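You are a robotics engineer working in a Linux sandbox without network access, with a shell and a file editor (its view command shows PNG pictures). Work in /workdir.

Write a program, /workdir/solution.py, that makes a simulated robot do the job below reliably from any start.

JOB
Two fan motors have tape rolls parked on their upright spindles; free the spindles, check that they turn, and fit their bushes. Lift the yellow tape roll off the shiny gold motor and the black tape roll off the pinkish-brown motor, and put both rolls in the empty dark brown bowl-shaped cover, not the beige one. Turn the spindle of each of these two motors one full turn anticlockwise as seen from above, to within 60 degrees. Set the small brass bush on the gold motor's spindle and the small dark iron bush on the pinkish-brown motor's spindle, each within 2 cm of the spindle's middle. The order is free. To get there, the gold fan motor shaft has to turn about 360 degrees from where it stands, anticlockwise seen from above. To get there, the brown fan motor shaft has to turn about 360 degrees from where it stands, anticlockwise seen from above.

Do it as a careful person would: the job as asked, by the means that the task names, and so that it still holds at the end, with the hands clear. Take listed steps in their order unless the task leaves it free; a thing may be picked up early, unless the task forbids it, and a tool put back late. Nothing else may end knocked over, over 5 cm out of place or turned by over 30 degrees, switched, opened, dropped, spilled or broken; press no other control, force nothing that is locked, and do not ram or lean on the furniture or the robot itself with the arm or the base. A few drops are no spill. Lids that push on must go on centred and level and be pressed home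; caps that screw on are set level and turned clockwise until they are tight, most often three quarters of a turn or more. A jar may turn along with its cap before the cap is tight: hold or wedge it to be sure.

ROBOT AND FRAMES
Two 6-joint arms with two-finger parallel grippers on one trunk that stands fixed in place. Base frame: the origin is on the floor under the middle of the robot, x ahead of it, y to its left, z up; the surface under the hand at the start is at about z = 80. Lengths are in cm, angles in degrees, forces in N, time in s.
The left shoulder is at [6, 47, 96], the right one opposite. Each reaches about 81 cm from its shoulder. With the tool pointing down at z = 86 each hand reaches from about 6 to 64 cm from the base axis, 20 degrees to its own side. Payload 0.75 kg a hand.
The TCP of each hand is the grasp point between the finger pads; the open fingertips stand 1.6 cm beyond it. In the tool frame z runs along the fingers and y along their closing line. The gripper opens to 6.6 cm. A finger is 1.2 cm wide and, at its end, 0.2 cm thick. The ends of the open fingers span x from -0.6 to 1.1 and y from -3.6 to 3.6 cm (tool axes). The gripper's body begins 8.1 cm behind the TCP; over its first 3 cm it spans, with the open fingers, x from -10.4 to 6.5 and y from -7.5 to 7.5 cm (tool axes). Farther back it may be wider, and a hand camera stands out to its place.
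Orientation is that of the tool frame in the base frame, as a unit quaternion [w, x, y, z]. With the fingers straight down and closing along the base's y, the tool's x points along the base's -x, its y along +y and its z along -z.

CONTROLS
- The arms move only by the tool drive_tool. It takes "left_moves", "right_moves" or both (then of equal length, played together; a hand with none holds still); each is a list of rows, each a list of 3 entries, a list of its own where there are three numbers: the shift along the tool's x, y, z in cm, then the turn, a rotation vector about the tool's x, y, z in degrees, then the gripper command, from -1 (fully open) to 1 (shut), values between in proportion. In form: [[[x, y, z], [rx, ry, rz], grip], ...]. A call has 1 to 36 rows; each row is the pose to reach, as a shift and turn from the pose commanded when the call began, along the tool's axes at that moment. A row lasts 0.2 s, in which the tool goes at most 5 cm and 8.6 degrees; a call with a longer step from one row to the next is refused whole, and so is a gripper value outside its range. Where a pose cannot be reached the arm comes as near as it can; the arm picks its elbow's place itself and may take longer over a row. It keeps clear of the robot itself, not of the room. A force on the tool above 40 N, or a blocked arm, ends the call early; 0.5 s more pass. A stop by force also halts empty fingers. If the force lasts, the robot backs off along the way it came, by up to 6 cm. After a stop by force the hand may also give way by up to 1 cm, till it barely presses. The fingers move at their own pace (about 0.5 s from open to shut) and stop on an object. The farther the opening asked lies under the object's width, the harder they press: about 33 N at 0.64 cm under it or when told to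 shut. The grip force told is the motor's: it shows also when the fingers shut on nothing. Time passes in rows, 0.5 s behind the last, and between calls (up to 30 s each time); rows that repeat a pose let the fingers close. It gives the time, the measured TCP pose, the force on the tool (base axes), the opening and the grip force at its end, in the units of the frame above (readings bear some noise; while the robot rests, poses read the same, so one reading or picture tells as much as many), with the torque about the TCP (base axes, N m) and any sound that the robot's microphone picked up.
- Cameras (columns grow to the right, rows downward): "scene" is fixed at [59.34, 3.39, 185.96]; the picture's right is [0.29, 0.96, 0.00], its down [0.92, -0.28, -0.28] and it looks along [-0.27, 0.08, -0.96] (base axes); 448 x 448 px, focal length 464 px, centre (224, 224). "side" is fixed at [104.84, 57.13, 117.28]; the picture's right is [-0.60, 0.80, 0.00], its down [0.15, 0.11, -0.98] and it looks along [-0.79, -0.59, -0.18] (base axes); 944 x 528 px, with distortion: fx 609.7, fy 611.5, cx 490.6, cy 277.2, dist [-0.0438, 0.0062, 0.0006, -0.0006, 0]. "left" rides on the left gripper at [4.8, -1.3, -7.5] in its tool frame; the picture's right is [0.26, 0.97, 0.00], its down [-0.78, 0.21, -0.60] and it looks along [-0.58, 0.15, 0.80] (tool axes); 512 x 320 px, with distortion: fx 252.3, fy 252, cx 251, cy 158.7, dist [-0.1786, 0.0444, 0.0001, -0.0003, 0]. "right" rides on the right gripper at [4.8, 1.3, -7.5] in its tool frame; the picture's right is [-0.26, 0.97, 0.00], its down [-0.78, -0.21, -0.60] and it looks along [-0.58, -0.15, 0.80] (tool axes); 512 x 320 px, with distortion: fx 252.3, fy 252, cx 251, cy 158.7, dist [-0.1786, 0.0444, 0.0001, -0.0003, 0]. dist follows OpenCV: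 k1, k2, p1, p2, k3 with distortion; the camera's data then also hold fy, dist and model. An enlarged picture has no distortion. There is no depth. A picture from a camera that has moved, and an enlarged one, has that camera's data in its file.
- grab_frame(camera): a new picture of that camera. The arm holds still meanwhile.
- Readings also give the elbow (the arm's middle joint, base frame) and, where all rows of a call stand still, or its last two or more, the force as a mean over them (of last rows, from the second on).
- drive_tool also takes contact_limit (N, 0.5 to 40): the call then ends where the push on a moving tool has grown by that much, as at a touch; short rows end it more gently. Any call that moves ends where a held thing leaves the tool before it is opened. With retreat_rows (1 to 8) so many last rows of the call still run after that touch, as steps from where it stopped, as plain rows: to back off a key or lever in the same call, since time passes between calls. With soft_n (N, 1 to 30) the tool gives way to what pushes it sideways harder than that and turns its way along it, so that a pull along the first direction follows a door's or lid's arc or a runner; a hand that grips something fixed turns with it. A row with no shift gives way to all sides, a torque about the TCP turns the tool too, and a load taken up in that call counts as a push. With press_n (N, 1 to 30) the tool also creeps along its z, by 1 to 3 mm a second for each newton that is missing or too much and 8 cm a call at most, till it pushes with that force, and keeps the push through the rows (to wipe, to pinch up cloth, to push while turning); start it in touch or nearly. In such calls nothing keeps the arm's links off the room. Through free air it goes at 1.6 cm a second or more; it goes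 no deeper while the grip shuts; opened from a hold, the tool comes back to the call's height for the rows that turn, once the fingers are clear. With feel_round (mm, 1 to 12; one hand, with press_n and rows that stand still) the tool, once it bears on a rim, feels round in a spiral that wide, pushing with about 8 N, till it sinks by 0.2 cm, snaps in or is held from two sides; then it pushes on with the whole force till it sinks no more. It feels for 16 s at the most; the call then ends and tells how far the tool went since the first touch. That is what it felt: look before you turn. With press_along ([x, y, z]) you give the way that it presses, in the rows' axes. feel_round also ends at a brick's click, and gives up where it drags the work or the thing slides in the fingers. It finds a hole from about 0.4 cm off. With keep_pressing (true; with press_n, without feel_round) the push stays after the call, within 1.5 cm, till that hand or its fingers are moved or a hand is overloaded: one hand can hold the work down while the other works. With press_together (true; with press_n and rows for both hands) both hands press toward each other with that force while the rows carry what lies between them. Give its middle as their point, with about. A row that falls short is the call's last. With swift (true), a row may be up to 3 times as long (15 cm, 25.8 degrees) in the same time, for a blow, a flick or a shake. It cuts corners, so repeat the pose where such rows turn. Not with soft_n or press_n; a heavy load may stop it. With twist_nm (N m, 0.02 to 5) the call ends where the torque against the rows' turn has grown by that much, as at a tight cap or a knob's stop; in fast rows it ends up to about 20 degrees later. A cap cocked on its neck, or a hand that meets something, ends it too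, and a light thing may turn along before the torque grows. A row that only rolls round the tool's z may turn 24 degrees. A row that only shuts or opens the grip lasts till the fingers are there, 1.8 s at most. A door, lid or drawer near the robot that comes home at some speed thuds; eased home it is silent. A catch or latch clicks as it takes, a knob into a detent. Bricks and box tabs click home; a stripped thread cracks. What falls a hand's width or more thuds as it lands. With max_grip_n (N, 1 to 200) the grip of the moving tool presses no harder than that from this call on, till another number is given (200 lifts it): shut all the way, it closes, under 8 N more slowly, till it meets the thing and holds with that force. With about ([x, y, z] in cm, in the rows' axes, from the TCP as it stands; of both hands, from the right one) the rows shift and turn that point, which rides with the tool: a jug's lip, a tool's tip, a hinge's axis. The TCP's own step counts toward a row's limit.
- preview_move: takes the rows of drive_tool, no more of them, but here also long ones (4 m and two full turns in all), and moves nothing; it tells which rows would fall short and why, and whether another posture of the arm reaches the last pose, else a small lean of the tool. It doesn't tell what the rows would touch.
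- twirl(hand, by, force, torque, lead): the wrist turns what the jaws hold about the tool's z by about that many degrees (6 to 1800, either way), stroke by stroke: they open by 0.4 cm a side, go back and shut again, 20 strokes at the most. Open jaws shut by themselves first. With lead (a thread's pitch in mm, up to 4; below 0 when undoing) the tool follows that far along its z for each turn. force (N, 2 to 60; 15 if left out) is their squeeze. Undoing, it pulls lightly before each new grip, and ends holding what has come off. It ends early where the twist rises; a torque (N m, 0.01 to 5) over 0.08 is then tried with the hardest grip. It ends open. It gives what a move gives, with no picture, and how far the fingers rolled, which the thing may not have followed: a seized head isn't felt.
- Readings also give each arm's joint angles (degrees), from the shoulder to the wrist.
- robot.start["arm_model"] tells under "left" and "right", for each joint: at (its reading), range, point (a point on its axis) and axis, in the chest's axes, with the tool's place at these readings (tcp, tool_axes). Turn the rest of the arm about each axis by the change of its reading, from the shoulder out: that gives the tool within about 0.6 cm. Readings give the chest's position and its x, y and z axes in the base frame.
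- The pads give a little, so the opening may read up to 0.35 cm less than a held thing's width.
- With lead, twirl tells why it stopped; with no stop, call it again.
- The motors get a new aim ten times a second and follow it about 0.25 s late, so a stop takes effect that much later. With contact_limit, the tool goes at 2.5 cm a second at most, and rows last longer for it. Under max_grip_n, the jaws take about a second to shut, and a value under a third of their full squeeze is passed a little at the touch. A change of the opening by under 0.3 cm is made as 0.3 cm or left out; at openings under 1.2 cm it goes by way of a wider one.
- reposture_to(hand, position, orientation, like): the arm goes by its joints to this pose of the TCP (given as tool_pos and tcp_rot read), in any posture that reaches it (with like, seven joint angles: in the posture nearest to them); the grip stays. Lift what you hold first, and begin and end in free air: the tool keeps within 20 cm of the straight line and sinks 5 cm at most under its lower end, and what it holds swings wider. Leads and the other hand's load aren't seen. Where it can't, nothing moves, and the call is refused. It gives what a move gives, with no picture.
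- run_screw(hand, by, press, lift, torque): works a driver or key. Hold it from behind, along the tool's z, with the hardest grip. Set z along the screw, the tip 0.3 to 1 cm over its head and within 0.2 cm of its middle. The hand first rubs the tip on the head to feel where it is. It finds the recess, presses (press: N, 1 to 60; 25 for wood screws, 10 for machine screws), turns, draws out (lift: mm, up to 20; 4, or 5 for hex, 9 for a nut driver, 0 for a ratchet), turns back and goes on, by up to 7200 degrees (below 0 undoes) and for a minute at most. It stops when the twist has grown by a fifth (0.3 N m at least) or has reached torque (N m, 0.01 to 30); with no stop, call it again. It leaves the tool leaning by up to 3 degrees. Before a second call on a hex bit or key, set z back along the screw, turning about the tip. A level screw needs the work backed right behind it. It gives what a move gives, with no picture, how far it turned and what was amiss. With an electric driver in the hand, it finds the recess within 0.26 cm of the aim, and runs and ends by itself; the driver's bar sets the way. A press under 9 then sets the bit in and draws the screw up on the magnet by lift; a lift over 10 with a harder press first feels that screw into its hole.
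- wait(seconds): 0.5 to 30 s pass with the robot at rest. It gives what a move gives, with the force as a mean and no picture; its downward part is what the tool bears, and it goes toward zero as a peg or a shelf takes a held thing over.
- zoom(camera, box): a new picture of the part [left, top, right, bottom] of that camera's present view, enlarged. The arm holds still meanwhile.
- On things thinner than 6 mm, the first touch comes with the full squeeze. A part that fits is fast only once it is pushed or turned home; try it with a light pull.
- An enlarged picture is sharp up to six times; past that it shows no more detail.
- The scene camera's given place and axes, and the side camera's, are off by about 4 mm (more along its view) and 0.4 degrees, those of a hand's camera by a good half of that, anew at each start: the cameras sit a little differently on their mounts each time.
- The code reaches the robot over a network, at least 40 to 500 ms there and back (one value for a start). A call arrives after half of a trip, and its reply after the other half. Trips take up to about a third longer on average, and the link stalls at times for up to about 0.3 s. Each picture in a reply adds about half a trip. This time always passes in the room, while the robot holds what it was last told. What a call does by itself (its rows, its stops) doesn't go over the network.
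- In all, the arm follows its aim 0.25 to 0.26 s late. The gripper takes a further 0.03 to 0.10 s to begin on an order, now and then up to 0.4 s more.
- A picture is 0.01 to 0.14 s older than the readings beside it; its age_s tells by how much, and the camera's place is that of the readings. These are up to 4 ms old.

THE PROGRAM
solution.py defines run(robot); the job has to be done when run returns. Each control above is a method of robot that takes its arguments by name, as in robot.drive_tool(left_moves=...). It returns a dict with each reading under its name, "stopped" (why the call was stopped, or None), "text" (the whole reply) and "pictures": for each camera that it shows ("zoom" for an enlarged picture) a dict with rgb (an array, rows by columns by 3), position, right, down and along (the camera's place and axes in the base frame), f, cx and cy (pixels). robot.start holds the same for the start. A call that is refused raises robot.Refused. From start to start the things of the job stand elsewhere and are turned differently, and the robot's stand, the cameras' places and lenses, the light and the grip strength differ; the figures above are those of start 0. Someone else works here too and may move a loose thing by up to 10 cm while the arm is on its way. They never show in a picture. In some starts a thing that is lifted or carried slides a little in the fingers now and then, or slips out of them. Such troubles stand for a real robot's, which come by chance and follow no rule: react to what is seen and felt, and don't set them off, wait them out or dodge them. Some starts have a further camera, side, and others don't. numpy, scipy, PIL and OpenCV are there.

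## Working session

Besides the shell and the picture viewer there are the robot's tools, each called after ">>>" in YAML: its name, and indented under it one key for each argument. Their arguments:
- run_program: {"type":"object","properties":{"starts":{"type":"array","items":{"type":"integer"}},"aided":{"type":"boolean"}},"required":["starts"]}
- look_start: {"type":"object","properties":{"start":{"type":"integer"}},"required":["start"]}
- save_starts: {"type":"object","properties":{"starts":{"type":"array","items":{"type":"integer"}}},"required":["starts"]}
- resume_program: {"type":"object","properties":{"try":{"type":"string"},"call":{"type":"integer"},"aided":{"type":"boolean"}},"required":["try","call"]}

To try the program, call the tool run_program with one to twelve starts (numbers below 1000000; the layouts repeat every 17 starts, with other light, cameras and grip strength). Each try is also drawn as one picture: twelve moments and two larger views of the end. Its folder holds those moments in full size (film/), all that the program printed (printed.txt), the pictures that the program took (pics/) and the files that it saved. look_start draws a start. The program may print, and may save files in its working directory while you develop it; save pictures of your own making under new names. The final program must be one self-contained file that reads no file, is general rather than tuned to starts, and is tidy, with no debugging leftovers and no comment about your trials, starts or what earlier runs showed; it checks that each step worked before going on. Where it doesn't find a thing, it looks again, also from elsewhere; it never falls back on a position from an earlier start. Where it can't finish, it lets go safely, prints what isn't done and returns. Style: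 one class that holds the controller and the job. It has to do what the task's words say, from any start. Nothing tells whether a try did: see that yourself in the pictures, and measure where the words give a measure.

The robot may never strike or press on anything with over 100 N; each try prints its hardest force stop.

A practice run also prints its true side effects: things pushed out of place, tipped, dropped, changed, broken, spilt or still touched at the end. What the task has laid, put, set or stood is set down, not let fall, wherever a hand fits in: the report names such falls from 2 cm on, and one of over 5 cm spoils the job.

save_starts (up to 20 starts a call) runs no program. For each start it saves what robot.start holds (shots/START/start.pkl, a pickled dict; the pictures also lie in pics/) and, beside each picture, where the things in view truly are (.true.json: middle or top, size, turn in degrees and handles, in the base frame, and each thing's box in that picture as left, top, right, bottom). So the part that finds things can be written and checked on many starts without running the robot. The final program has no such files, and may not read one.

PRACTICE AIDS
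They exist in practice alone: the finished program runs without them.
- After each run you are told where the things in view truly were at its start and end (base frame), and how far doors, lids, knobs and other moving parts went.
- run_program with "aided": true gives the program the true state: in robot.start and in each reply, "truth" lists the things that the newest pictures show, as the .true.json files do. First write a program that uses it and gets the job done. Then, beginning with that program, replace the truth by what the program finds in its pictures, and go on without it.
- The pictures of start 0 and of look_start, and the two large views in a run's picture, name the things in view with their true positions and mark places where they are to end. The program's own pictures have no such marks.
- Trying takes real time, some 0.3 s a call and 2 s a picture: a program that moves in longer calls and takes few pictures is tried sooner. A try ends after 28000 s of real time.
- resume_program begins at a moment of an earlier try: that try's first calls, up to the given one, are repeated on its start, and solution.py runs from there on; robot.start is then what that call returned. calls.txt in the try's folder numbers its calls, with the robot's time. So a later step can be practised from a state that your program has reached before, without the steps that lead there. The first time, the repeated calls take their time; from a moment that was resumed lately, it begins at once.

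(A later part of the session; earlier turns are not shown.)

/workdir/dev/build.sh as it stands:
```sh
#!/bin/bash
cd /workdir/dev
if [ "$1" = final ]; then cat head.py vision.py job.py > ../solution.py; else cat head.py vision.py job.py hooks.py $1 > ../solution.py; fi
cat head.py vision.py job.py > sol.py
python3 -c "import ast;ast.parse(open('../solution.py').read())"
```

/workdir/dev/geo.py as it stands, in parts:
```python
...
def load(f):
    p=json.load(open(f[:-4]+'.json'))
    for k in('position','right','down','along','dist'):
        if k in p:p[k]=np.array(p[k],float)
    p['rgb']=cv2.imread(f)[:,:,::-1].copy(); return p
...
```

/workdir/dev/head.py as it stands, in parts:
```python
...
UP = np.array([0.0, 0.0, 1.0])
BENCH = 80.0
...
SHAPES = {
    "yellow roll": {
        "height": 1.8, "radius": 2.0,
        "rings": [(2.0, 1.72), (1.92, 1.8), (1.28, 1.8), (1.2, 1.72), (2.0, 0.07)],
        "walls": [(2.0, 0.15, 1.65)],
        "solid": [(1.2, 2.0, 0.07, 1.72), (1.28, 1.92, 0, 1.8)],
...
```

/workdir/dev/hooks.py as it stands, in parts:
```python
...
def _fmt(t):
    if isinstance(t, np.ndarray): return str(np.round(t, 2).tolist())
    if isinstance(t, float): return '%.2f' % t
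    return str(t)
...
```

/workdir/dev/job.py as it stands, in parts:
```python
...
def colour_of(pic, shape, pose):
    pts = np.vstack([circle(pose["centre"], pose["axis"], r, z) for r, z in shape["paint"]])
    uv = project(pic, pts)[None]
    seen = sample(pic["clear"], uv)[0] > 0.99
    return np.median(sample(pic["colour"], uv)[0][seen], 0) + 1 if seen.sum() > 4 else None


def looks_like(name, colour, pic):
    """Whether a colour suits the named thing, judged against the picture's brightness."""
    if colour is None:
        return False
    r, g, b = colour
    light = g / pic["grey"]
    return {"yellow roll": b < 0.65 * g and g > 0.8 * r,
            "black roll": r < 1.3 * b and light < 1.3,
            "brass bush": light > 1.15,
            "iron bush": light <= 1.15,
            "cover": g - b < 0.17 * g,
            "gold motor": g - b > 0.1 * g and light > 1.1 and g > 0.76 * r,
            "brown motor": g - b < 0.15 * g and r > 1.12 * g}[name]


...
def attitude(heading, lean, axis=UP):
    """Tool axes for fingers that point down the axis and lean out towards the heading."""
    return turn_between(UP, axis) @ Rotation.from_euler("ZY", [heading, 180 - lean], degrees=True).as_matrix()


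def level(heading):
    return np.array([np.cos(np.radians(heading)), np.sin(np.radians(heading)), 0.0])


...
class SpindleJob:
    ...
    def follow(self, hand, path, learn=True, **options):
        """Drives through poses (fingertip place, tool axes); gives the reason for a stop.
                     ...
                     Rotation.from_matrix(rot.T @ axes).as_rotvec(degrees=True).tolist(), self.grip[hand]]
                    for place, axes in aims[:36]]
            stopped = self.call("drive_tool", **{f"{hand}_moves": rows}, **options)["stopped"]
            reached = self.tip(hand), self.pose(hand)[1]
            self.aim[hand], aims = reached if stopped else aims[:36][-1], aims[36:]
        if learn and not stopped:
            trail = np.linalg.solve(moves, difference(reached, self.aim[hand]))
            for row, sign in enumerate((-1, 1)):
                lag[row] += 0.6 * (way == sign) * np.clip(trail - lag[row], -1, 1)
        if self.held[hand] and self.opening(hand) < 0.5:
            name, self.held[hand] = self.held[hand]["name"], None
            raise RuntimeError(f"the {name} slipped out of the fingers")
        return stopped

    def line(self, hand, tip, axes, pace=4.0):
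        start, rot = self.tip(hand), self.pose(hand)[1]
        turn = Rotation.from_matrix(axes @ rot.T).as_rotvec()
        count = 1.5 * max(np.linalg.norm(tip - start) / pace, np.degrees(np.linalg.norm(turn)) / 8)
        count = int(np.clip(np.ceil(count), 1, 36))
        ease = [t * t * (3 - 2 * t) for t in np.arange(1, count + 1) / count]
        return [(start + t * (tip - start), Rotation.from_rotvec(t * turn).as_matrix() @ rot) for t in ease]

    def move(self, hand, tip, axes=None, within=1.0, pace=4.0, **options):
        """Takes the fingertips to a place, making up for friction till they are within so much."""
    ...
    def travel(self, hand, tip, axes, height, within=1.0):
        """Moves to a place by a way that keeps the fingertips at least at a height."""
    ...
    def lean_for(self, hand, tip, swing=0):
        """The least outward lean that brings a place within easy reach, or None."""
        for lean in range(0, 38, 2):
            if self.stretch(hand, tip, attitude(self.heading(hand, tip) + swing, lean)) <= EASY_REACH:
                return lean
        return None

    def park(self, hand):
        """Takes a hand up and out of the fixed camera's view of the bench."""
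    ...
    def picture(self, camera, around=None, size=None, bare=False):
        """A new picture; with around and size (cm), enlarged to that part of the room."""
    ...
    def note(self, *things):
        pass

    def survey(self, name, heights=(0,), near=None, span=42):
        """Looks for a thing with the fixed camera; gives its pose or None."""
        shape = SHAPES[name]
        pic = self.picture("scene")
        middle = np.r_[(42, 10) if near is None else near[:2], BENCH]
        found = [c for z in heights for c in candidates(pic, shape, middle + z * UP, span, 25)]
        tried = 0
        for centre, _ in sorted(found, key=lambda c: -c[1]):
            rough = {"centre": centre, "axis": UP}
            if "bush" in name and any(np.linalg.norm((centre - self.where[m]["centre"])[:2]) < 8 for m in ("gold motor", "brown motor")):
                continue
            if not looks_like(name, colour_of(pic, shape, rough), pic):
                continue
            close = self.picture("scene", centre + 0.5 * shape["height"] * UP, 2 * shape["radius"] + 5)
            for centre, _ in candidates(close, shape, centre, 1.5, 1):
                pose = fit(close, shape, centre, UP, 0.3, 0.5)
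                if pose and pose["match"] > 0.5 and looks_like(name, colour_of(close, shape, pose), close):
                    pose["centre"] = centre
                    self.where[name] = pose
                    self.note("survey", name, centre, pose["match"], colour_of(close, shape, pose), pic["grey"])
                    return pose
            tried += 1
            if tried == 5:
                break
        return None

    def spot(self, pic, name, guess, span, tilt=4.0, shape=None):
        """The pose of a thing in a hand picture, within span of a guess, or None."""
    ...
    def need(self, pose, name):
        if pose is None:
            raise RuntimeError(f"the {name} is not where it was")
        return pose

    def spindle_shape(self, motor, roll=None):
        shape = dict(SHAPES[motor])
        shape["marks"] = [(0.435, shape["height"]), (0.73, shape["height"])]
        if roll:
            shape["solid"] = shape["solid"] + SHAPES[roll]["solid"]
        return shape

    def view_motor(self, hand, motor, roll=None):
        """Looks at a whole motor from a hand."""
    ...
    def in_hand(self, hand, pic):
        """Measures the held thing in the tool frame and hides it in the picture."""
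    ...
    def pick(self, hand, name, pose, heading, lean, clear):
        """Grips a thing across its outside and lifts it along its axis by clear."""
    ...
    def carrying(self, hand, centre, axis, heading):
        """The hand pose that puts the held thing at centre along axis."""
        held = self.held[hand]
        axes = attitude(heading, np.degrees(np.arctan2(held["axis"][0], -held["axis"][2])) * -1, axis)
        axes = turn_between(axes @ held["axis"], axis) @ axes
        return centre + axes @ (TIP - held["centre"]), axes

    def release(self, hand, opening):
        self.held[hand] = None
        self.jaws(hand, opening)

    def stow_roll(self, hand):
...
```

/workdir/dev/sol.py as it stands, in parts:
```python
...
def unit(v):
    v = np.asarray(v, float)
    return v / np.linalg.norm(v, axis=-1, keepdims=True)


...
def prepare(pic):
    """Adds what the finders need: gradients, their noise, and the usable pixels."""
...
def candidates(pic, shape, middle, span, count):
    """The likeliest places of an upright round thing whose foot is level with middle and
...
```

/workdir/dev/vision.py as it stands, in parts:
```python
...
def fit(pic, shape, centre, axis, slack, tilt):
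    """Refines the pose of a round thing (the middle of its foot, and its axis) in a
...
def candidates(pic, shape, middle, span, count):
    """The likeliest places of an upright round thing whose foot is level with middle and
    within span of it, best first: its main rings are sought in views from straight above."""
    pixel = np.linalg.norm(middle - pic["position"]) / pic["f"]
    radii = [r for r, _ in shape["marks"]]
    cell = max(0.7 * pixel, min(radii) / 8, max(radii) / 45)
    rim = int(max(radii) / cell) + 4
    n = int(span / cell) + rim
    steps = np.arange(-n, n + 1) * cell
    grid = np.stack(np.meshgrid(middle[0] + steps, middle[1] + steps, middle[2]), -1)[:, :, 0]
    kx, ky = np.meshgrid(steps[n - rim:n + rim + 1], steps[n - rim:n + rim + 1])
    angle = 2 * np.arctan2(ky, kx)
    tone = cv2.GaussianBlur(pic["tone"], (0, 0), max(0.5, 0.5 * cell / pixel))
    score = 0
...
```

```bash
cd /workdir/dev && sed -i 's/lag\[row\] += 0.6 \*/lag[row] += 0.4 */' job.py && python3 - <<'E'
s=open('job.py').read()
s=s.replace('''        shape["marks"] = [(0.435, shape["height"]), (0.73, shape["height"])]''','''        shape["marks"] = [(0.44, shape["height"]), (0.7, shape["height"])]''')
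open('job.py','w').write(s)
E
cat > x3.py <<'E'


def run(robot):
    job=SpindleJob(robot); self=job
    rnd=np.random.default_rng(int(abs(robot.start['left_tool_pos'][0])*100))
    R=[]
    def side(hand):
        motor,_,bush=self.SIDES[hand]
        self.stow_roll(hand)
        S={'sp':self.view_motor(hand,motor)[0]}
        shape=self.spindle_shape(motor); top=shape['height']; spindle=S['sp']
        towards=self.heading(hand,spindle['centre'])
        pose=self.where[bush]; heading=self.heading(hand,pose['centre'])
        self.travel(hand,pose['centre']-3*level(heading)+12*UP,attitude(heading,0),BENCH+12)
        pose=self.need(self.spot(self.picture(hand),bush,{'centre':pose['centre'],'axis':spindle['axis']},12,tilt=1),bush)
        heading=self.heading(hand,pose['centre'])
        lean=max(self.lean_for(hand,pose['centre']+3*UP),self.lean_for(hand,spindle['centre']+2.4*level(towards)+(top+1.6)*UP))
        self.travel(hand,pose['centre']+6*UP,attitude(heading,lean),BENCH+7)
        self.pick(hand,bush,pose,heading,lean,3.0)
        self.in_hand(hand,self.picture(hand,self.tip(hand),5))
        self.travel(hand,*self.carrying(hand,spindle['centre']+2.4*level(towards)+(top+1.2)*spindle['axis'],spindle['axis'],towards),spindle['centre'][2]+top+1.2)
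        def look(span=0):
            sp=S['sp']
            pic=self.picture(hand,sp['centre']+(0.55*top+0.3)*UP+(1.0*level(towards) if span else 0),8.5)
            b=self.in_hand(hand,pic)
            sp=S['sp']=self.need(self.spot(pic,motor,sp,span,tilt=1.0 if span else 0.3,shape=shape),motor)
            if b is None: return None
            d=b['centre']-sp['centre']-top*sp['axis']; out=unit(level(towards)-sp['axis']*(level(towards)@sp['axis'])); sd=np.cross(sp['axis'],out)
            return np.array([d@out,d@sd,d@sp['axis'],np.degrees(b['axis']@out),np.degrees(b['axis']@sd),self.held[hand]['centre'][2],b['match'],sp['match']])
        def at(gap,off=(0,0)):
            sp=S['sp']; out=level(towards); sd=np.cross(UP,out)
            return self.carrying(hand,sp['centre']+(top+gap)*sp['axis']+off[0]*out+off[1]*sd,sp['axis'],towards)
        look(1.2)
        self.move(hand,*at(0.9),within=0.3,pace=1.0); look()
        for k in range(12):
            off=rnd.normal(size=2)*(0.13 if k else 0)
            wig=k%2
            self.move(hand,*at(0.4,off),within=0.25,pace=0.3)
            a=look()
            tip,axes=self.tip(hand),self.pose(hand)[1]
            path=[(tip-UP*t,axes) for t in np.linspace(0,a[2]+0.5,7)[1:]]
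            self.follow(hand,path,learn=False)
            b=look(); c=None; t1=self.tip(hand)-tip
            if b is not None and b[2]>-0.3 and wig:
                t=self.tip(hand); ax=self.pose(hand)[1]
                path=[(t-0.5*UP*min(1,(i+1)/4)+0.2*min(1,(i+1)/12)*level(i*45),ax) for i in range(20)]
                self.follow(hand,path,learn=False); c=look()
            R.append((hand,a,b,c)); self.note('TRIAL',hand,a,'->',b,t1,'->',c)
            last=c if c is not None else b
            if last is not None and last[2]<-0.3 and abs(last[3])<8 and (last[5]>2.15 or abs(np.degrees(self.held[hand]['axis'][0])+lean)>6):
                self.follow(hand,self.line(hand,*at(-top+0.1),pace=0.6),learn=False)
                self.release(hand,4.0)
                sp=S['sp']; self.move(hand,self.tip(hand)+UP*(top+0.5))
                self.pick(hand,bush,dict(sp),towards,lean,top+0.8)
            else: self.move(hand,self.tip(hand)+UP*(0.9-(last[2] if last is not None else 0)),within=0.5,pace=0.6)
            look()
        self.move(hand,*at(0.4),within=0.2,pace=0.3); look()
        self.follow(hand,self.line(hand,*at(-top+0.1),pace=0.4),learn=False); self.note('END',look())
        self.release(hand,4.0); self.move(hand,self.tip(hand)+UP*(top+0.5))
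    try:
        for hand in self.SIDES: self.park(hand)
        for name in ("gold motor", "brown motor", "cover", "brass bush", "iron bush"): self.survey(name, (SHAPES[name].get("level", 0),))
        for hand in self.SIDES:
            try: side(hand)
            except RuntimeError as e: self.note('TROUBLE',e); self.held[hand]=None
            self.park(hand)
    finally: _pk.dump(_LOG, open('log.pkl', 'wb')); _pk.dump(R, open('R.pkl', 'wb'))
E
./build.sh x3.py
```

```text
(no output)
```

>>> run_program:
  starts: [3,4]
  aided: true

```text
start 3: the program crashed; ended at 11 s after 14 calls; force stops 0; side effects: none; picture: runs/008_start3/film.png
truly, at the start (base frame, cm): yellow tape roll middle [53.5, 30.2, 87.3], turned -90.0 degrees; cover top [30.8, 6.0, 80.4], turned 5.0 degrees; insulating tape roll middle [48.0, -12.0, 89.3], turned -90.0 degrees; gold fan motor shaft middle [53.5, 30.2, 87.9], turned to 0.0 degrees (shut 0.0, open 360.0); brown fan motor shaft middle [48.0, -12.0, 89.5], turned to 0.0 degrees (shut 0.0, open 360.0); brass shaft bush middle [36.4, 17.2, 80.7], turned 91.0 degrees; gold fan motor middle [53.5, 30.2, 83.3], turned -70.0 degrees; iron shaft bush middle [22.8, -13.5, 80.7], turned 2.0 degrees; brown fan motor middle [48.0, -12.0, 84.2], turned -90.0 degrees; yellow screwdriver middle [33.5, 27.3, 81.2], turned 85.0 degrees; scorched motor cover middle [30.8, 6.0, 82.2], turned 5.0 degrees; teal nose pliers middle [35.0, 36.5, 80.8], turned -5.0 degrees; teal nose pliers handle middle [33.3, 38.8, 81.6], turned to 1.0 degrees (shut 0.0, open 34.0); red nose pliers middle [35.5, 39.5, 80.5], turned -15.0 degrees; red nose pliers handle middle [34.6, 41.9, 80.5], turned to 2.0 degrees (shut 0.0,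 open 34.0); slate fan motor shaft middle [51.8, 50.5, 92.0], turned to 0.0 degrees (shut 0.0, open 360.0)
truly, at the end (base frame, cm): yellow tape roll middle [53.5, 30.2, 87.3], turned -90.0 degrees; cover top [30.8, 6.0, 80.4], turned 5.0 degrees; insulating tape roll middle [48.0, -12.0, 89.3], turned -90.0 degrees; gold fan motor shaft middle [53.5, 30.2, 87.9], turned to 0.0 degrees (shut 0.0, open 360.0); brown fan motor shaft middle [48.0, -12.0, 89.5], turned to 0.0 degrees (shut 0.0, open 360.0); brass shaft bush middle [36.4, 17.2, 80.7], turned 91.0 degrees; gold fan motor middle [53.5, 30.2, 83.3], turned -70.0 degrees; iron shaft bush middle [22.8, -13.5, 80.7], turned 2.0 degrees; brown fan motor middle [48.0, -12.0, 84.2], turned -90.0 degrees; water bottle middle [34.7, 64.7, 94.9], turned -30.0 degrees; pink combination pliers middle [32.8, 50.6, 80.7], turned -19.0 degrees; pink combination pliers handle middle [31.7, 53.9, 80.7], turned to 5.0 degrees (shut 0.0, open 34.0); slate fan motor shaft middle [51.8, 50.5, 92.0], turned to 0.0 degrees (shut 0.0, open 360.0); teal nose pliers handle middle [33.3, 38.8, 81.6], turned to 1.0 degrees (shut 0.0, open 34.0); red nose pliers handle middle [34.6, 41.9, 80.5], turned to 2.0 degrees (shut 0.0, open 34.0); red nose pliers middle [35.5, 39.5, 80.5], turned -15.0 degrees
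truly, parts that move: gold fan motor shaft turns from 0 (shut) to 360 (open) degrees: 0 at the start, 0 to 0 on the way, 0 at the end; brown fan motor shaft turns from 0 (shut) to 360 (open) degrees: 0 at the start, 0 to 0 on the way, 0 at the end; teal nose pliers handle turns from 0 (shut) to 34 (open) degrees: 1 at the start, 1 to 1 on the way, 1 at the end; red nose pliers handle turns from 0 (shut) to 34 (open) degrees: 2 at the start, 2 to 2 on the way, 2 at the end; slate fan motor shaft turns from 0 (shut) to 360 (open) degrees: 0 at the start, 0 to 0 on the way, 0 at the end; pink combination pliers handle turns from 0 (shut) to 34 (open) degrees: 5 at the start, 5 to 5 on the way, 5 at the end
Traceback (most recent call last):
  File "solution.py", line 860, in run
    for name in ("gold motor", "brown motor", "cover", "brass bush", "iron bush"): self.survey(name, (SHAPES[name].get("level", 0),))
                                                                                   ~~~~~~~~~~~^^^^^^^^^^^^^^^^^^^^^^^^^^^^^^^^^^^^^^^
  File "solution.py", line 551, in survey
    if "bush" in name and any(np.linalg.norm((centre - self.where[m]["centre"])[:2]) < 8 for m in ("gold motor", "brown motor")):
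                          ~~~^^^^^^^^^^^^^^^^^^^^^^^^^^^^^^^^^^^^^^^^^^^^^^^^^^^^^^^^^^^^^^^^^^^^^^^^^^^^^^^^^^^^^^^^^^^^^^^^^^^
  File "solution.py", line 551, in <genexpr>
    if "bush" in name and any(np.linalg.norm((centre - self.where[m]["centre"])[:2]) < 8 for m in ("gold motor", "brown motor")):
                                                       ~~~~~~~~~~^^^
KeyError: 'gold motor'

start 4: the program crashed; ended at 12 s after 10 calls; force stops 0; side effects: none; picture: runs/008_start4/film.png
truly, at the start (base frame, cm): yellow tape roll middle [53.5, 30.2, 87.3], turned -90.0 degrees; cover top [37.0, 9.0, 80.4], turned -90.0 degrees; insulating tape roll middle [48.0, -12.0, 89.3], turned -90.0 degrees; gold fan motor shaft middle [53.5, 30.2, 87.9], turned to 0.0 degrees (shut 0.0, open 360.0); brown fan motor shaft middle [48.0, -12.0, 89.5], turned to 0.0 degrees (shut 0.0, open 360.0); brass shaft bush middle [23.2, 9.7, 80.7], turned -156.0 degrees; gold fan motor middle [53.5, 30.2, 83.3], turned -70.0 degrees; iron shaft bush middle [29.1, -1.9, 80.7], turned -67.0 degrees; brown fan motor middle [48.0, -12.0, 84.2], turned -90.0 degrees; scorched motor cover middle [37.0, 9.0, 82.2], turned -90.0 degrees; yellow screwdriver middle [33.5, 27.3, 81.2], turned 85.0 degrees; teal nose pliers middle [35.0, 36.5, 80.8], turned -5.0 degrees; teal nose pliers handle middle [33.3, 38.8, 81.6], turned to 1.0 degrees (shut 0.0, open 34.0); red nose pliers middle [35.5, 39.5, 80.5], turned -15.0 degrees; red nose pliers handle middle [34.6, 41.9, 80.5], turned to 2.0 degrees (shut 0.0, open 34.0); threading wire middle [59.3, 17.9, 80.5], turned -90.0 degrees
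truly, at the end (base frame, cm): yellow tape roll middle [53.5, 30.2, 87.3], turned -90.0 degrees; cover top [37.0, 9.0, 80.4], turned -90.0 degrees; insulating tape roll middle [48.0, -12.0, 89.3], turned -90.0 degrees; gold fan motor shaft middle [53.5, 30.2, 87.9], turned to 0.0 degrees (shut 0.0, open 360.0); brown fan motor shaft middle [48.0, -12.0, 89.5], turned to 0.0 degrees (shut 0.0, open 360.0); brass shaft bush middle [23.2, 9.7, 80.7], turned -156.0 degrees; gold fan motor middle [53.5, 30.2, 83.3], turned -70.0 degrees; iron shaft bush middle [29.1, -1.9, 80.7], turned -67.0 degrees; brown fan motor middle [48.0, -12.0, 84.2], turned -90.0 degrees; bottle cap middle [34.7, 64.7, 109.3], turned -30.0 degrees; water bottle middle [34.7, 64.7, 94.9], turned -30.0 degrees; pink combination pliers handle middle [31.7, 53.9, 80.7], turned to 5.0 degrees (shut 0.0, open 34.0); pink combination pliers middle [32.8, 50.6, 80.7], turned -19.0 degrees; slate fan motor shaft middle [51.8, 50.5, 92.0], turned to 0.0 degrees (shut 0.0, open 360.0); teal nose pliers handle middle [33.3, 38.8, 81.6], turned to 1.0 degrees (shut 0.0, open 34.0); red nose pliers handle middle [34.6, 41.9, 80.5], turned to 2.0 degrees (shut 0.0, open 34.0)
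truly, parts that move: gold fan motor shaft turns from 0 (shut) to 360 (open) degrees: 0 at the start, 0 to 0 on the way, 0 at the end; brown fan motor shaft turns from 0 (shut) to 360 (open) degrees: 0 at the start, 0 to 0 on the way, 0 at the end; teal nose pliers handle turns from 0 (shut) to 34 (open) degrees: 1 at the start, 1 to 1 on the way, 1 at the end; red nose pliers handle turns from 0 (shut) to 34 (open) degrees: 2 at the start, 2 to 2 on the way, 2 at the end; pink combination pliers handle turns from 0 (shut) to 34 (open) degrees: 5 at the start, 5 to 5 on the way, 5 at the end; slate fan motor shaft turns from 0 (shut) to 360 (open) degrees: 0 at the start, 0 to 0 on the way, 0 at the end
Traceback (most recent call last):
  File "solution.py", line 860, in run
    for name in ("gold motor", "brown motor", "cover", "brass bush", "iron bush"): self.survey(name, (SHAPES[name].get("level", 0),))
                                                                                   ~~~~~~~~~~~^^^^^^^^^^^^^^^^^^^^^^^^^^^^^^^^^^^^^^^
  File "solution.py", line 551, in survey
    if "bush" in name and any(np.linalg.norm((centre - self.where[m]["centre"])[:2]) < 8 for m in ("gold motor", "brown motor")):
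                          ~~~^^^^^^^^^^^^^^^^^^^^^^^^^^^^^^^^^^^^^^^^^^^^^^^^^^^^^^^^^^^^^^^^^^^^^^^^^^^^^^^^^^^^^^^^^^^^^^^^^^^
  File "solution.py", line 551, in <genexpr>
    if "bush" in name and any(np.linalg.norm((centre - self.where[m]["centre"])[:2]) < 8 for m in ("gold motor", "brown motor")):
                                                       ~~~~~~~~~~^^^
KeyError: 'gold motor'
```

```bash
cd /workdir/dev && cat ../runs/008_start*/notes.txt | cut -c1-150; python3 - <<'E'
import pickle,sol,numpy as np
np.set_printoptions(precision=2,suppress=True)
for r in ('008_start3','008_start4'):
    L=pickle.load(open(f'../runs/{r}/log.pkl','rb'));P={e['n']:e for e in L if e['kind']=='pic'}
    for e in L:
        if e['kind']=='fit' and e['result']:
            p=sol.prepare(P[e['n']]['pic']);print(r,e['n'],e['shape']['radius'],e['result']['centre'],round(e['result']['match'],2),sol.colour_of(p,e['shape'],e['result']),p['grey'])
E
```

```text
[13 6s] survey cover [31.44, 6.92, 80.0] 0.69 [98.69999694824219, 80.51000213623047, 79.0199966430664] 97.00
[7 7s] survey brown motor [48.08, -12.27, 88.4] 0.64 [112.62000274658203, 88.0199966430664, 83.2300033569336] 86.00
[9 7s] survey cover [37.16, 9.56, 80.0] 0.80 [113.26000213623047, 93.20999908447266, 87.7300033569336] 86.00
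008_start3 4 8.6 [53.93 29.91 86.21] 0.13 [221.02 179.64 137.36] 97.0
008_start3 5 8.6 [56.62  7.05 86.55] 0.04 [188.18 152.95 121.64] 97.0
008_start3 7 9.5 [ 49.23 -12.45  88.13] 0.22 [132.1   99.36  90.5 ] 97.0
008_start3 8 9.5 [72.22 14.87 87.7 ] 0.26 [141.15  95.93  78.57] 97.0
008_start3 9 9.5 [27.64  7.16 88.02] 0.07 [84.75 65.66 57.89] 97.0
008_start3 10 9.5 [67.15 -8.73 88.33] 0.04 [101.38  69.37  62.67] 97.0
008_start3 11 9.5 [32.13 44.37 88.7 ] 0.04 [93.21 64.89 56.47] 97.0
008_start3 13 7.0 [31.65  6.93 80.62] 0.69 [99.39 80.81 79.18] 97.0
008_start4 4 8.6 [53.86 30.27 86.02] 0.22 [187.   159.36 125.72] 86.0
008_start4 5 8.6 [55.44  6.43 86.44] 0.06 [164.   139.53 113.85] 86.0
008_start4 7 9.5 [ 48.12 -11.61  89.03] 0.64 [110.65  86.86  81.97] 86.0
008_start4 9 7.0 [37.31  9.49 80.82] 0.8 [114.06  92.08  86.33] 86.0
```

>>> save_starts:
  starts: [17,18,19,20,21,22,23,24,25,26,27,28,29,30,31,32,33,34,35,36]

```text
shots/17: start.pkl, pics/000_scene.true.json, pics/000_right.true.json, pics/000_left.true.json, pics/000_side.true.json
shots/18: start.pkl, pics/000_scene.true.json, pics/000_right.true.json, pics/000_left.true.json, pics/000_side.true.json
shots/19: start.pkl, pics/000_scene.true.json, pics/000_right.true.json, pics/000_left.true.json, pics/000_side.true.json
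shots/20: start.pkl, pics/000_scene.true.json, pics/000_right.true.json, pics/000_left.true.json, pics/000_side.true.json
shots/21: start.pkl, pics/000_scene.true.json, pics/000_right.true.json, pics/000_left.true.json, pics/000_side.true.json
shots/22: start.pkl, pics/000_scene.true.json, pics/000_right.true.json, pics/000_left.true.json, pics/000_side.true.json
shots/23: start.pkl, pics/000_scene.true.json, pics/000_right.true.json, pics/000_left.true.json, pics/000_side.true.json
shots/24: start.pkl, pics/000_scene.true.json, pics/000_right.true.json, pics/000_left.true.json, pics/000_side.true.json
shots/25: start.pkl, pics/000_scene.true.json, pics/000_right.true.json, pics/000_left.true.json, pics/000_side.true.json
shots/26: start.pkl, pics/000_scene.true.json, pics/000_right.true.json, pics/000_left.true.json, pics/000_side.true.json
shots/27: start.pkl, pics/000_scene.true.json, pics/000_right.true.json, pics/000_left.true.json, pics/000_side.true.json
shots/28: start.pkl, pics/000_scene.true.json, pics/000_right.true.json, pics/000_left.true.json, pics/000_side.true.json
shots/29: start.pkl, pics/000_scene.true.json, pics/000_right.true.json, pics/000_left.true.json, pics/000_side.true.json
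shots/30: start.pkl, pics/000_scene.true.json, pics/000_right.true.json, pics/000_left.true.json, pics/000_side.true.json
shots/31: start.pkl, pics/000_scene.true.json, pics/000_right.true.json, pics/000_left.true.json, pics/000_side.true.json
shots/32: start.pkl, pics/000_scene.true.json, pics/000_right.true.json, pics/000_left.true.json, pics/000_side.true.json
shots/33: start.pkl, pics/000_scene.true.json, pics/000_right.true.json, pics/000_left.true.json, pics/000_side.true.json
shots/34: start.pkl, pics/000_scene.true.json, pics/000_right.true.json, pics/000_left.true.json, pics/000_side.true.json
shots/35: start.pkl, pics/000_scene.true.json, pics/000_right.true.json, pics/000_left.true.json, pics/000_side.true.json
shots/36: start.pkl, pics/000_scene.true.json, pics/000_right.true.json, pics/000_left.true.json, pics/000_side.true.json
```

```bash
cd /workdir/dev && cat > s1.py <<'E'
import pickle,json,sol,numpy as np
np.set_printoptions(precision=2,suppress=True,linewidth=200)
N={'gold motor':'gold fan motor','brown motor':'brown fan motor','cover':'scorched motor cover','brass bush':'brass shaft bush','iron bush':'iron shaft bush'}
out={}
for s in range(37):
    S=pickle.load(open(f'../shots/{s}/start.pkl','rb'));T={}
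    for cam in ('scene','left','right','side'):
        try: j=json.load(open(f'../shots/{s}/pics/000_{cam}.true.json'))
        except Exception: continue
        for t in (j if isinstance(j,list) else j.get('things',j.get('truth'))): T[t['name']]=t
    p=sol.prepare(S['pictures']['scene']);grey=np.median(p['colour'][...,1]);mean=np.median(p['colour'].reshape(-1,3),0)
    for n,tn in N.items():
        if tn not in T: continue
        sh=sol.SHAPES[n];c=np.r_[T[tn]['centre'][:2],80+sh.get('level',0)]
        cs=sol.candidates(p,sh,np.r_[42,10,c[2]],42,25)
        for k,(cc,sc) in enumerate(cs):
            col=sol.colour_of(p,sh,dict(centre=cc,axis=sol.UP))
            if col is None: continue
            out.setdefault(n,[]).append((s,k,np.linalg.norm(cc-c),sc,*col,grey,*cc[:2]))
pickle.dump(out,open('/tmp/sv.pkl','wb'))
for n,v in out.items():
    v=np.array(v);t=v[v[:,2]<2];f=v[v[:,2]>4]
    print(n,'found',len(set(t[:,0])),'of',len(set(v[:,0])),'ranks',np.bincount(t[:,1].astype(int)),'score',np.percentile(t[:,3],[0,10,50]),'err',t[:,2].max())
    for nm,x in (('g/r',t[:,5]/t[:,4]),('b/g',t[:,6]/t[:,5]),('light',t[:,5]/t[:,7]),('g',t[:,5])): print('    ',nm,np.percentile(x,[0,10,50,90,100]))
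E
time python3 s1.py
```

```text
gold motor found 34 of 37 ranks [23  8  1  2] score [0.33 0.4  0.42] err 1.6437856460013267
     g/r [0.79 0.86 0.88 0.91 1.  ]
     b/g [0.74 0.79 0.81 0.84 0.84]
     light [1.83 2.16 2.31 2.49 2.61]
     g [150.16 184.07 208.78 220.3  254.61]
brown motor found 36 of 37 ranks [29  5  2] score [0.32 0.37 0.41] err 1.35005786913006
     g/r [0.72 0.77 0.79 0.81 0.88]
     b/g [0.89 0.91 0.93 0.96 0.97]
     light [1.19 1.19 1.25 1.35 1.53]
     g [ 87.02 101.6  109.84 129.6  158.19]
cover found 34 of 34 ranks [31  2  0  1] score [0.34 0.44 0.52] err 1.307822617941743
     g/r [0.72 0.79 0.83 0.88 0.93]
     b/g [0.85 0.88 0.93 1.   1.03]
     light [0.94 0.99 1.15 1.27 1.35]
     g [ 76.85  88.88  99.54 116.34 157.7 ]
brass bush found 37 of 37 ranks [10 15 11  0  0  1] score [0.5  0.63 0.73] err 1.3468438739695228
     g/r [0.83 0.86 0.89 0.91 0.94]
     b/g [0.71 0.75 0.77 0.8  0.82]
     light [1.51 1.55 1.78 2.09 2.24]
     g [113.21 135.87 161.2  187.54 217.34]
iron bush found 36 of 37 ranks [ 0  0  0 18  6  3  2  2  0  0  0  0  0  0  2  1  0  1  0  1] score [0.32 0.37 0.51] err 1.4158531090042925
     g/r [0.8  0.87 0.91 0.94 1.  ]
     b/g [0.84 0.86 0.88 0.9  1.  ]
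     light [0.76 0.87 0.93 1.09 1.19]
     g [ 60.47  72.13  82.9   98.09 109.92]
real	0m15.589s
user	0m14.982s
sys	0m1.058s
```

```bash
cd /workdir/dev && python3 - <<'E'
s=open('vision.py').read()
s=s.replace("cell = max(0.7 * pixel, min(radii) / 8, max(radii) / 45)","cell = max(0.7 * pixel, min(min(radii) / 8, 0.3), max(radii) / 45)")
open('vision.py','w').write(s)
s=open('job.py').read()
s=s.replace('''            "brass bush": light > 1.15,
            "iron bush": light <= 1.15,
            "cover": g - b < 0.17 * g,
            "gold motor": g - b > 0.1 * g and light > 1.1 and g > 0.76 * r,
            "brown motor": g - b < 0.15 * g and r > 1.12 * g}[name]''','''            "brass bush": light > 1.35 * b / (0.83 * g),
            "iron bush": light <= 1.35 * b / (0.83 * g),
            "cover": light < 1.65 and b > 0.8 * g,
            "gold motor": light > 1.5 and b < 0.88 * g,
            "brown motor": light < 1.8 and b > 0.84 * g and r > 1.1 * g}[name]''')
s=s.replace('''pose = fit(close, shape, centre, UP, 0.3, 0.5)
                if pose and pose["match"] > 0.5''','''pose = fit(close, shape, centre, UP, 0.6, 0.5)
                if pose and pose["match"] > 0.4''')
s=s.replace('''        shape = SHAPES[name]
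        pic = self.picture("scene")''','''        shape = SHAPES[name]
        if "motor" in name:
            shape = dict(shape, rings=shape["rings"][:2] + shape["rings"][-2:])
        pic = self.picture("scene")''')
open('job.py','w').write(s)
E
./build.sh x3.py; python3 s1.py | grep found; python3 - <<'E'
import pickle,sol,numpy as np
np.set_printoptions(precision=2,suppress=True)
for r in ('008_start3','008_start4','005_start0'):
    L=pickle.load(open(f'../runs/{r}/log.pkl','rb'));P={e['n']:e for e in L if e['kind']=='pic'}
    for e in L:
        if e['kind']=='fit' and e['result'] and P[e['n']]['camera']=='scene':
            p=sol.prepare(P[e['n']]['pic']);sh=[v for v in sol.SHAPES.values() if v['radius']==e['shape']['radius']][0]
            if sh['radius']>8: sh=dict(sh,rings=sh['rings'][:2]+sh['rings'][-2:])
            for c,sc in sol.candidates(p,sh,e['guess'][0],1.5,1):
                f=sol.fit(p,sh,c,sol.UP,.6,.5);print(r,e['n'],sh['radius'],c,round(sc,2),f['centre'],round(f['match'],2))
E
```

```text
gold motor found 37 of 37 ranks [22  7  2  4  1  1] score [0.35 0.41 0.47] err 1.655294535724686
brown motor found 37 of 37 ranks [28  6  1  2  2] score [0.35 0.39 0.44] err 1.99248588451713
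cover found 34 of 34 ranks [31  2  0  1] score [0.34 0.44 0.52] err 1.307822617941743
brass bush found 37 of 37 ranks [10 15 11  0  0  1] score [0.5  0.63 0.73] err 1.3468438739695228
iron bush found 36 of 37 ranks [ 0  0  0 18  6  3  2  2  0  0  0  0  0  0  2  1  0  1  0  1] score [0.32 0.37 0.51] err 1.4158531090042925
008_start3 4 8.6 [54.16 30.97 86.4 ] 0.31 [54.22 31.09 86.72] 0.73
008_start3 5 8.6 [55.1   7.86 86.4 ] 0.33 [54.68  8.25 85.98] 0.1
008_start3 7 9.5 [ 48.79 -11.37  88.4 ] 0.4 [ 48.78 -11.19  88.79] 0.73
008_start3 8 9.5 [72.38 14.76 88.4 ] 0.24 [72.36 14.72 88.28] 0.35
008_start3 9 9.5 [29.33  8.16 88.4 ] 0.15 [29.51  8.23 87.93] 0.13
008_start3 10 9.5 [65.81 -8.64 88.4 ] 0.09 [66.34 -8.72 88.55] 0.07
008_start3 11 9.5 [31.88 45.02 88.4 ] 0.13 [31.56 45.42 87.18] 0.11
008_start3 13 7.0 [31.44  6.92 80.  ] 0.42 [31.66  6.94 80.64] 0.69
008_start4 4 8.6 [53.86 30.68 86.4 ] 0.33 [53.86 30.67 86.6 ] 0.77
008_start4 5 8.6 [55.39  7.25 86.4 ] 0.31 [55.45  7.37 86.37] 0.09
008_start4 7 9.5 [ 48.07 -11.67  88.4 ] 0.4 [ 48.12 -11.6   89.07] 0.81
008_start4 9 7.0 [37.16  9.56 80.  ] 0.47 [37.32  9.49 80.85] 0.8
005_start0 4 8.6 [52.95 30.07 86.4 ] 0.36 [53.02 30.19 86.02] 0.77
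005_start0 6 9.5 [ 47.78 -12.27  88.4 ] 0.42 [ 47.75 -12.17  88.52] 0.81
005_start0 8 7.0 [36.72  8.68 80.  ] 0.47 [36.71  8.75 80.33] 0.77
005_start0 10 1.6 [25.13 13.25 80.  ] 0.83 [24.85 13.28 79.28] 0.67
005_start0 12 1.6 [ 32.98 -10.38  80.  ] 0.74 [ 32.96 -10.39  79.81] 0.64
```

```bash
cd /workdir/dev && sed -i 's/if pose and pose\["match"\] > 0.4 and looks_like/if pose and pose["match"] > 0.48 and looks_like/' job.py && sed -i "s/    if isinstance(t, np.ndarray): return str(np.round(t, 2).tolist())/    if isinstance(t, np.ndarray): return '['+' '.join('%.2f' % x if abs(x)<100 else '%.0f' % x for x in t.ravel())+']'/" hooks.py && ./build.sh x3.py
```

```text
(no output)
```

>>> run_program:
  starts: [3,4]
  aided: true

```text
start 3: the program ran to its end; ended at 220 s after 183 calls; force stops 0; side effects: tape black is still touched; bush was dropped, not set down; brass shaft bush was let fall 7 cm into its place; picture: runs/010_start3/film.png
truly, at the start (base frame, cm): yellow tape roll middle [53.5, 30.2, 87.3], turned -90.0 degrees; cover top [30.8, 6.0, 80.4], turned 5.0 degrees; insulating tape roll middle [48.0, -12.0, 89.3], turned -90.0 degrees; gold fan motor shaft middle [53.5, 30.2, 87.9], turned to 0.0 degrees (shut 0.0, open 360.0); brown fan motor shaft middle [48.0, -12.0, 89.5], turned to 0.0 degrees (shut 0.0, open 360.0); brass shaft bush middle [36.4, 17.2, 80.7], turned 91.0 degrees; gold fan motor middle [53.5, 30.2, 83.3], turned -70.0 degrees; iron shaft bush middle [22.8, -13.5, 80.7], turned 2.0 degrees; brown fan motor middle [48.0, -12.0, 84.2], turned -90.0 degrees; yellow screwdriver middle [33.5, 27.3, 81.2], turned 85.0 degrees; scorched motor cover middle [30.8, 6.0, 82.2], turned 5.0 degrees; teal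 nose pliers middle [35.0, 36.5, 80.8], turned -5.0 degrees; teal nose pliers handle middle [33.3, 38.8, 81.6], turned to 1.0 degrees (shut 0.0, open 34.0); red nose pliers middle [35.5, 39.5, 80.5], turned -15.0 degrees; red nose pliers handle middle [34.6, 41.9, 80.5], turned to 2.0 degrees (shut 0.0, open 34.0); slate fan motor shaft middle [51.8, 50.5, 92.0], turned to 0.0 degrees (shut 0.0, open 360.0)
truly, at the end (base frame, cm): yellow tape roll middle [29.5, 3.3, 82.0], turned 172.0 degrees; cover top [30.7, 6.0, 80.4], turned 5.0 degrees; insulating tape roll middle [26.7, -39.9, 112.3], turned -107.0 degrees; gold fan motor shaft middle [54.0, 30.0, 87.9], turned to -18.8 degrees (shut 0.0, open 360.0); brown fan motor shaft middle [48.0, -12.0, 89.5], turned to -0.0 degrees (shut 0.0, open 360.0); brass shaft bush middle [63.9, 26.5, 81.0], turned 97.0 degrees; gold fan motor middle [54.0, 30.0, 83.3], turned -70.0 degrees; iron shaft bush middle [22.8, -13.5, 80.7], turned 2.0 degrees; brown fan motor middle [48.0, -12.0, 84.2], turned -90.0 degrees; water bottle middle [34.7, 64.7, 94.9], turned -30.0 degrees; pink combination pliers middle [32.8, 50.6, 80.7], turned -19.0 degrees; pink combination pliers handle middle [31.7, 53.9, 80.7], turned to 5.0 degrees (shut 0.0, open 34.0); slate fan motor shaft middle [51.8, 50.5, 92.0], turned to 0.0 degrees (shut 0.0, open 360.0); teal nose pliers handle middle [33.3, 38.8, 81.6], turned to 1.0 degrees (shut 0.0, open 34.0); red nose pliers handle middle [34.6, 41.9, 80.5], turned to 2.0 degrees (shut 0.0, open 34.0); red nose pliers middle [35.5, 39.5, 80.5], turned -15.0 degrees
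truly, parts that move: gold fan motor shaft turns from 0 (shut) to 360 (open) degrees: 0 at the start, -19.2 to 0 on the way, -18.8 at the end; brown fan motor shaft turns from 0 (shut) to 360 (open) degrees: 0 at the start, 0 to 0 on the way, -0 at the end; teal nose pliers handle turns from 0 (shut) to 34 (open) degrees: 1 at the start, 1 to 1 on the way, 1 at the end; red nose pliers handle turns from 0 (shut) to 34 (open) degrees: 2 at the start, 2 to 2 on the way, 2 at the end; slate fan motor shaft turns from 0 (shut) to 360 (open) degrees: 0 at the start, 0 to 0 on the way, 0 at the end; pink combination pliers handle turns from 0 (shut) to 34 (open) degrees: 5 at the start, 5 to 5 on the way, 5 at the end; tool drawer slides from 0 (shut) to 300 (open) mm: 0 at the start, 0 to 0 on the way, 0 at the end

start 4: the program ran to its end; ended at 262 s after 180 calls; force stops 0; side effects: tape black is still touched; picture: runs/010_start4/film.png
truly, at the start (base frame, cm): yellow tape roll middle [53.5, 30.2, 87.3], turned -90.0 degrees; cover top [37.0, 9.0, 80.4], turned -90.0 degrees; insulating tape roll middle [48.0, -12.0, 89.3], turned -90.0 degrees; gold fan motor shaft middle [53.5, 30.2, 87.9], turned to 0.0 degrees (shut 0.0, open 360.0); brown fan motor shaft middle [48.0, -12.0, 89.5], turned to 0.0 degrees (shut 0.0, open 360.0); brass shaft bush middle [23.2, 9.7, 80.7], turned -156.0 degrees; gold fan motor middle [53.5, 30.2, 83.3], turned -70.0 degrees; iron shaft bush middle [29.1, -1.9, 80.7], turned -67.0 degrees; brown fan motor middle [48.0, -12.0, 84.2], turned -90.0 degrees; scorched motor cover middle [37.0, 9.0, 82.2], turned -90.0 degrees; yellow screwdriver middle [33.5, 27.3, 81.2], turned 85.0 degrees; teal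 nose pliers middle [35.0, 36.5, 80.8], turned -5.0 degrees; teal nose pliers handle middle [33.3, 38.8, 81.6], turned to 1.0 degrees (shut 0.0, open 34.0); red nose pliers middle [35.5, 39.5, 80.5], turned -15.0 degrees; red nose pliers handle middle [34.6, 41.9, 80.5], turned to 2.0 degrees (shut 0.0, open 34.0); threading wire middle [59.3, 17.9, 80.5], turned -90.0 degrees
truly, at the end (base frame, cm): yellow tape roll middle [35.4, 6.6, 82.0], turned 179.0 degrees; cover top [37.0, 9.0, 80.4], turned -90.0 degrees; insulating tape roll middle [27.5, -39.5, 111.8], turned -109.0 degrees; gold fan motor shaft middle [54.2, 29.9, 87.9], turned to -28.5 degrees (shut 0.0, open 360.0); brown fan motor shaft middle [48.0, -12.0, 89.5], turned to -0.0 degrees (shut 0.0, open 360.0); brass shaft bush middle [54.1, 30.1, 89.7], turned -131.0 degrees; gold fan motor middle [54.2, 29.9, 83.3], turned -70.0 degrees; iron shaft bush middle [29.1, -1.9, 80.7], turned -67.0 degrees; brown fan motor middle [48.0, -12.0, 84.2], turned -90.0 degrees; bottle cap middle [34.7, 64.7, 109.3], turned -30.0 degrees; water bottle middle [34.7, 64.7, 94.9], turned -30.0 degrees; pink combination pliers middle [32.8, 50.6, 80.7], turned -19.0 degrees; pink combination pliers handle middle [31.7, 53.9, 80.7], turned to 5.0 degrees (shut 0.0, open 34.0); slate fan motor shaft middle [51.8, 50.5, 92.0], turned to 0.0 degrees (shut 0.0, open 360.0); teal nose pliers handle middle [33.3, 38.8, 81.6], turned to 1.0 degrees (shut 0.0, open 34.0); red nose pliers handle middle [34.6, 41.9, 80.5], turned to 2.0 degrees (shut 0.0, open 34.0)
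truly, parts that move: gold fan motor shaft turns from 0 (shut) to 360 (open) degrees: 0 at the start, -28.5 to 0 on the way, -28.5 at the end; brown fan motor shaft turns from 0 (shut) to 360 (open) degrees: 0 at the start, 0 to 0 on the way, -0 at the end; teal nose pliers handle turns from 0 (shut) to 34 (open) degrees: 1 at the start, 1 to 1 on the way, 1 at the end; red nose pliers handle turns from 0 (shut) to 34 (open) degrees: 2 at the start, 2 to 2 on the way, 2 at the end; pink combination pliers handle turns from 0 (shut) to 34 (open) degrees: 5 at the start, 5 to 5 on the way, 5 at the end; slate fan motor shaft turns from 0 (shut) to 360 (open) degrees: 0 at the start, 0 to 0 on the way, 0 at the end; tool drawer slides from 0 (shut) to 300 (open) mm: 0 at the start, 0 to 0 on the way, 0 at the end; capacitor drawer slides from 0 (shut) to 300 (open) mm: 0 at the start, 0 to 0 on the way, 0 at the end
```

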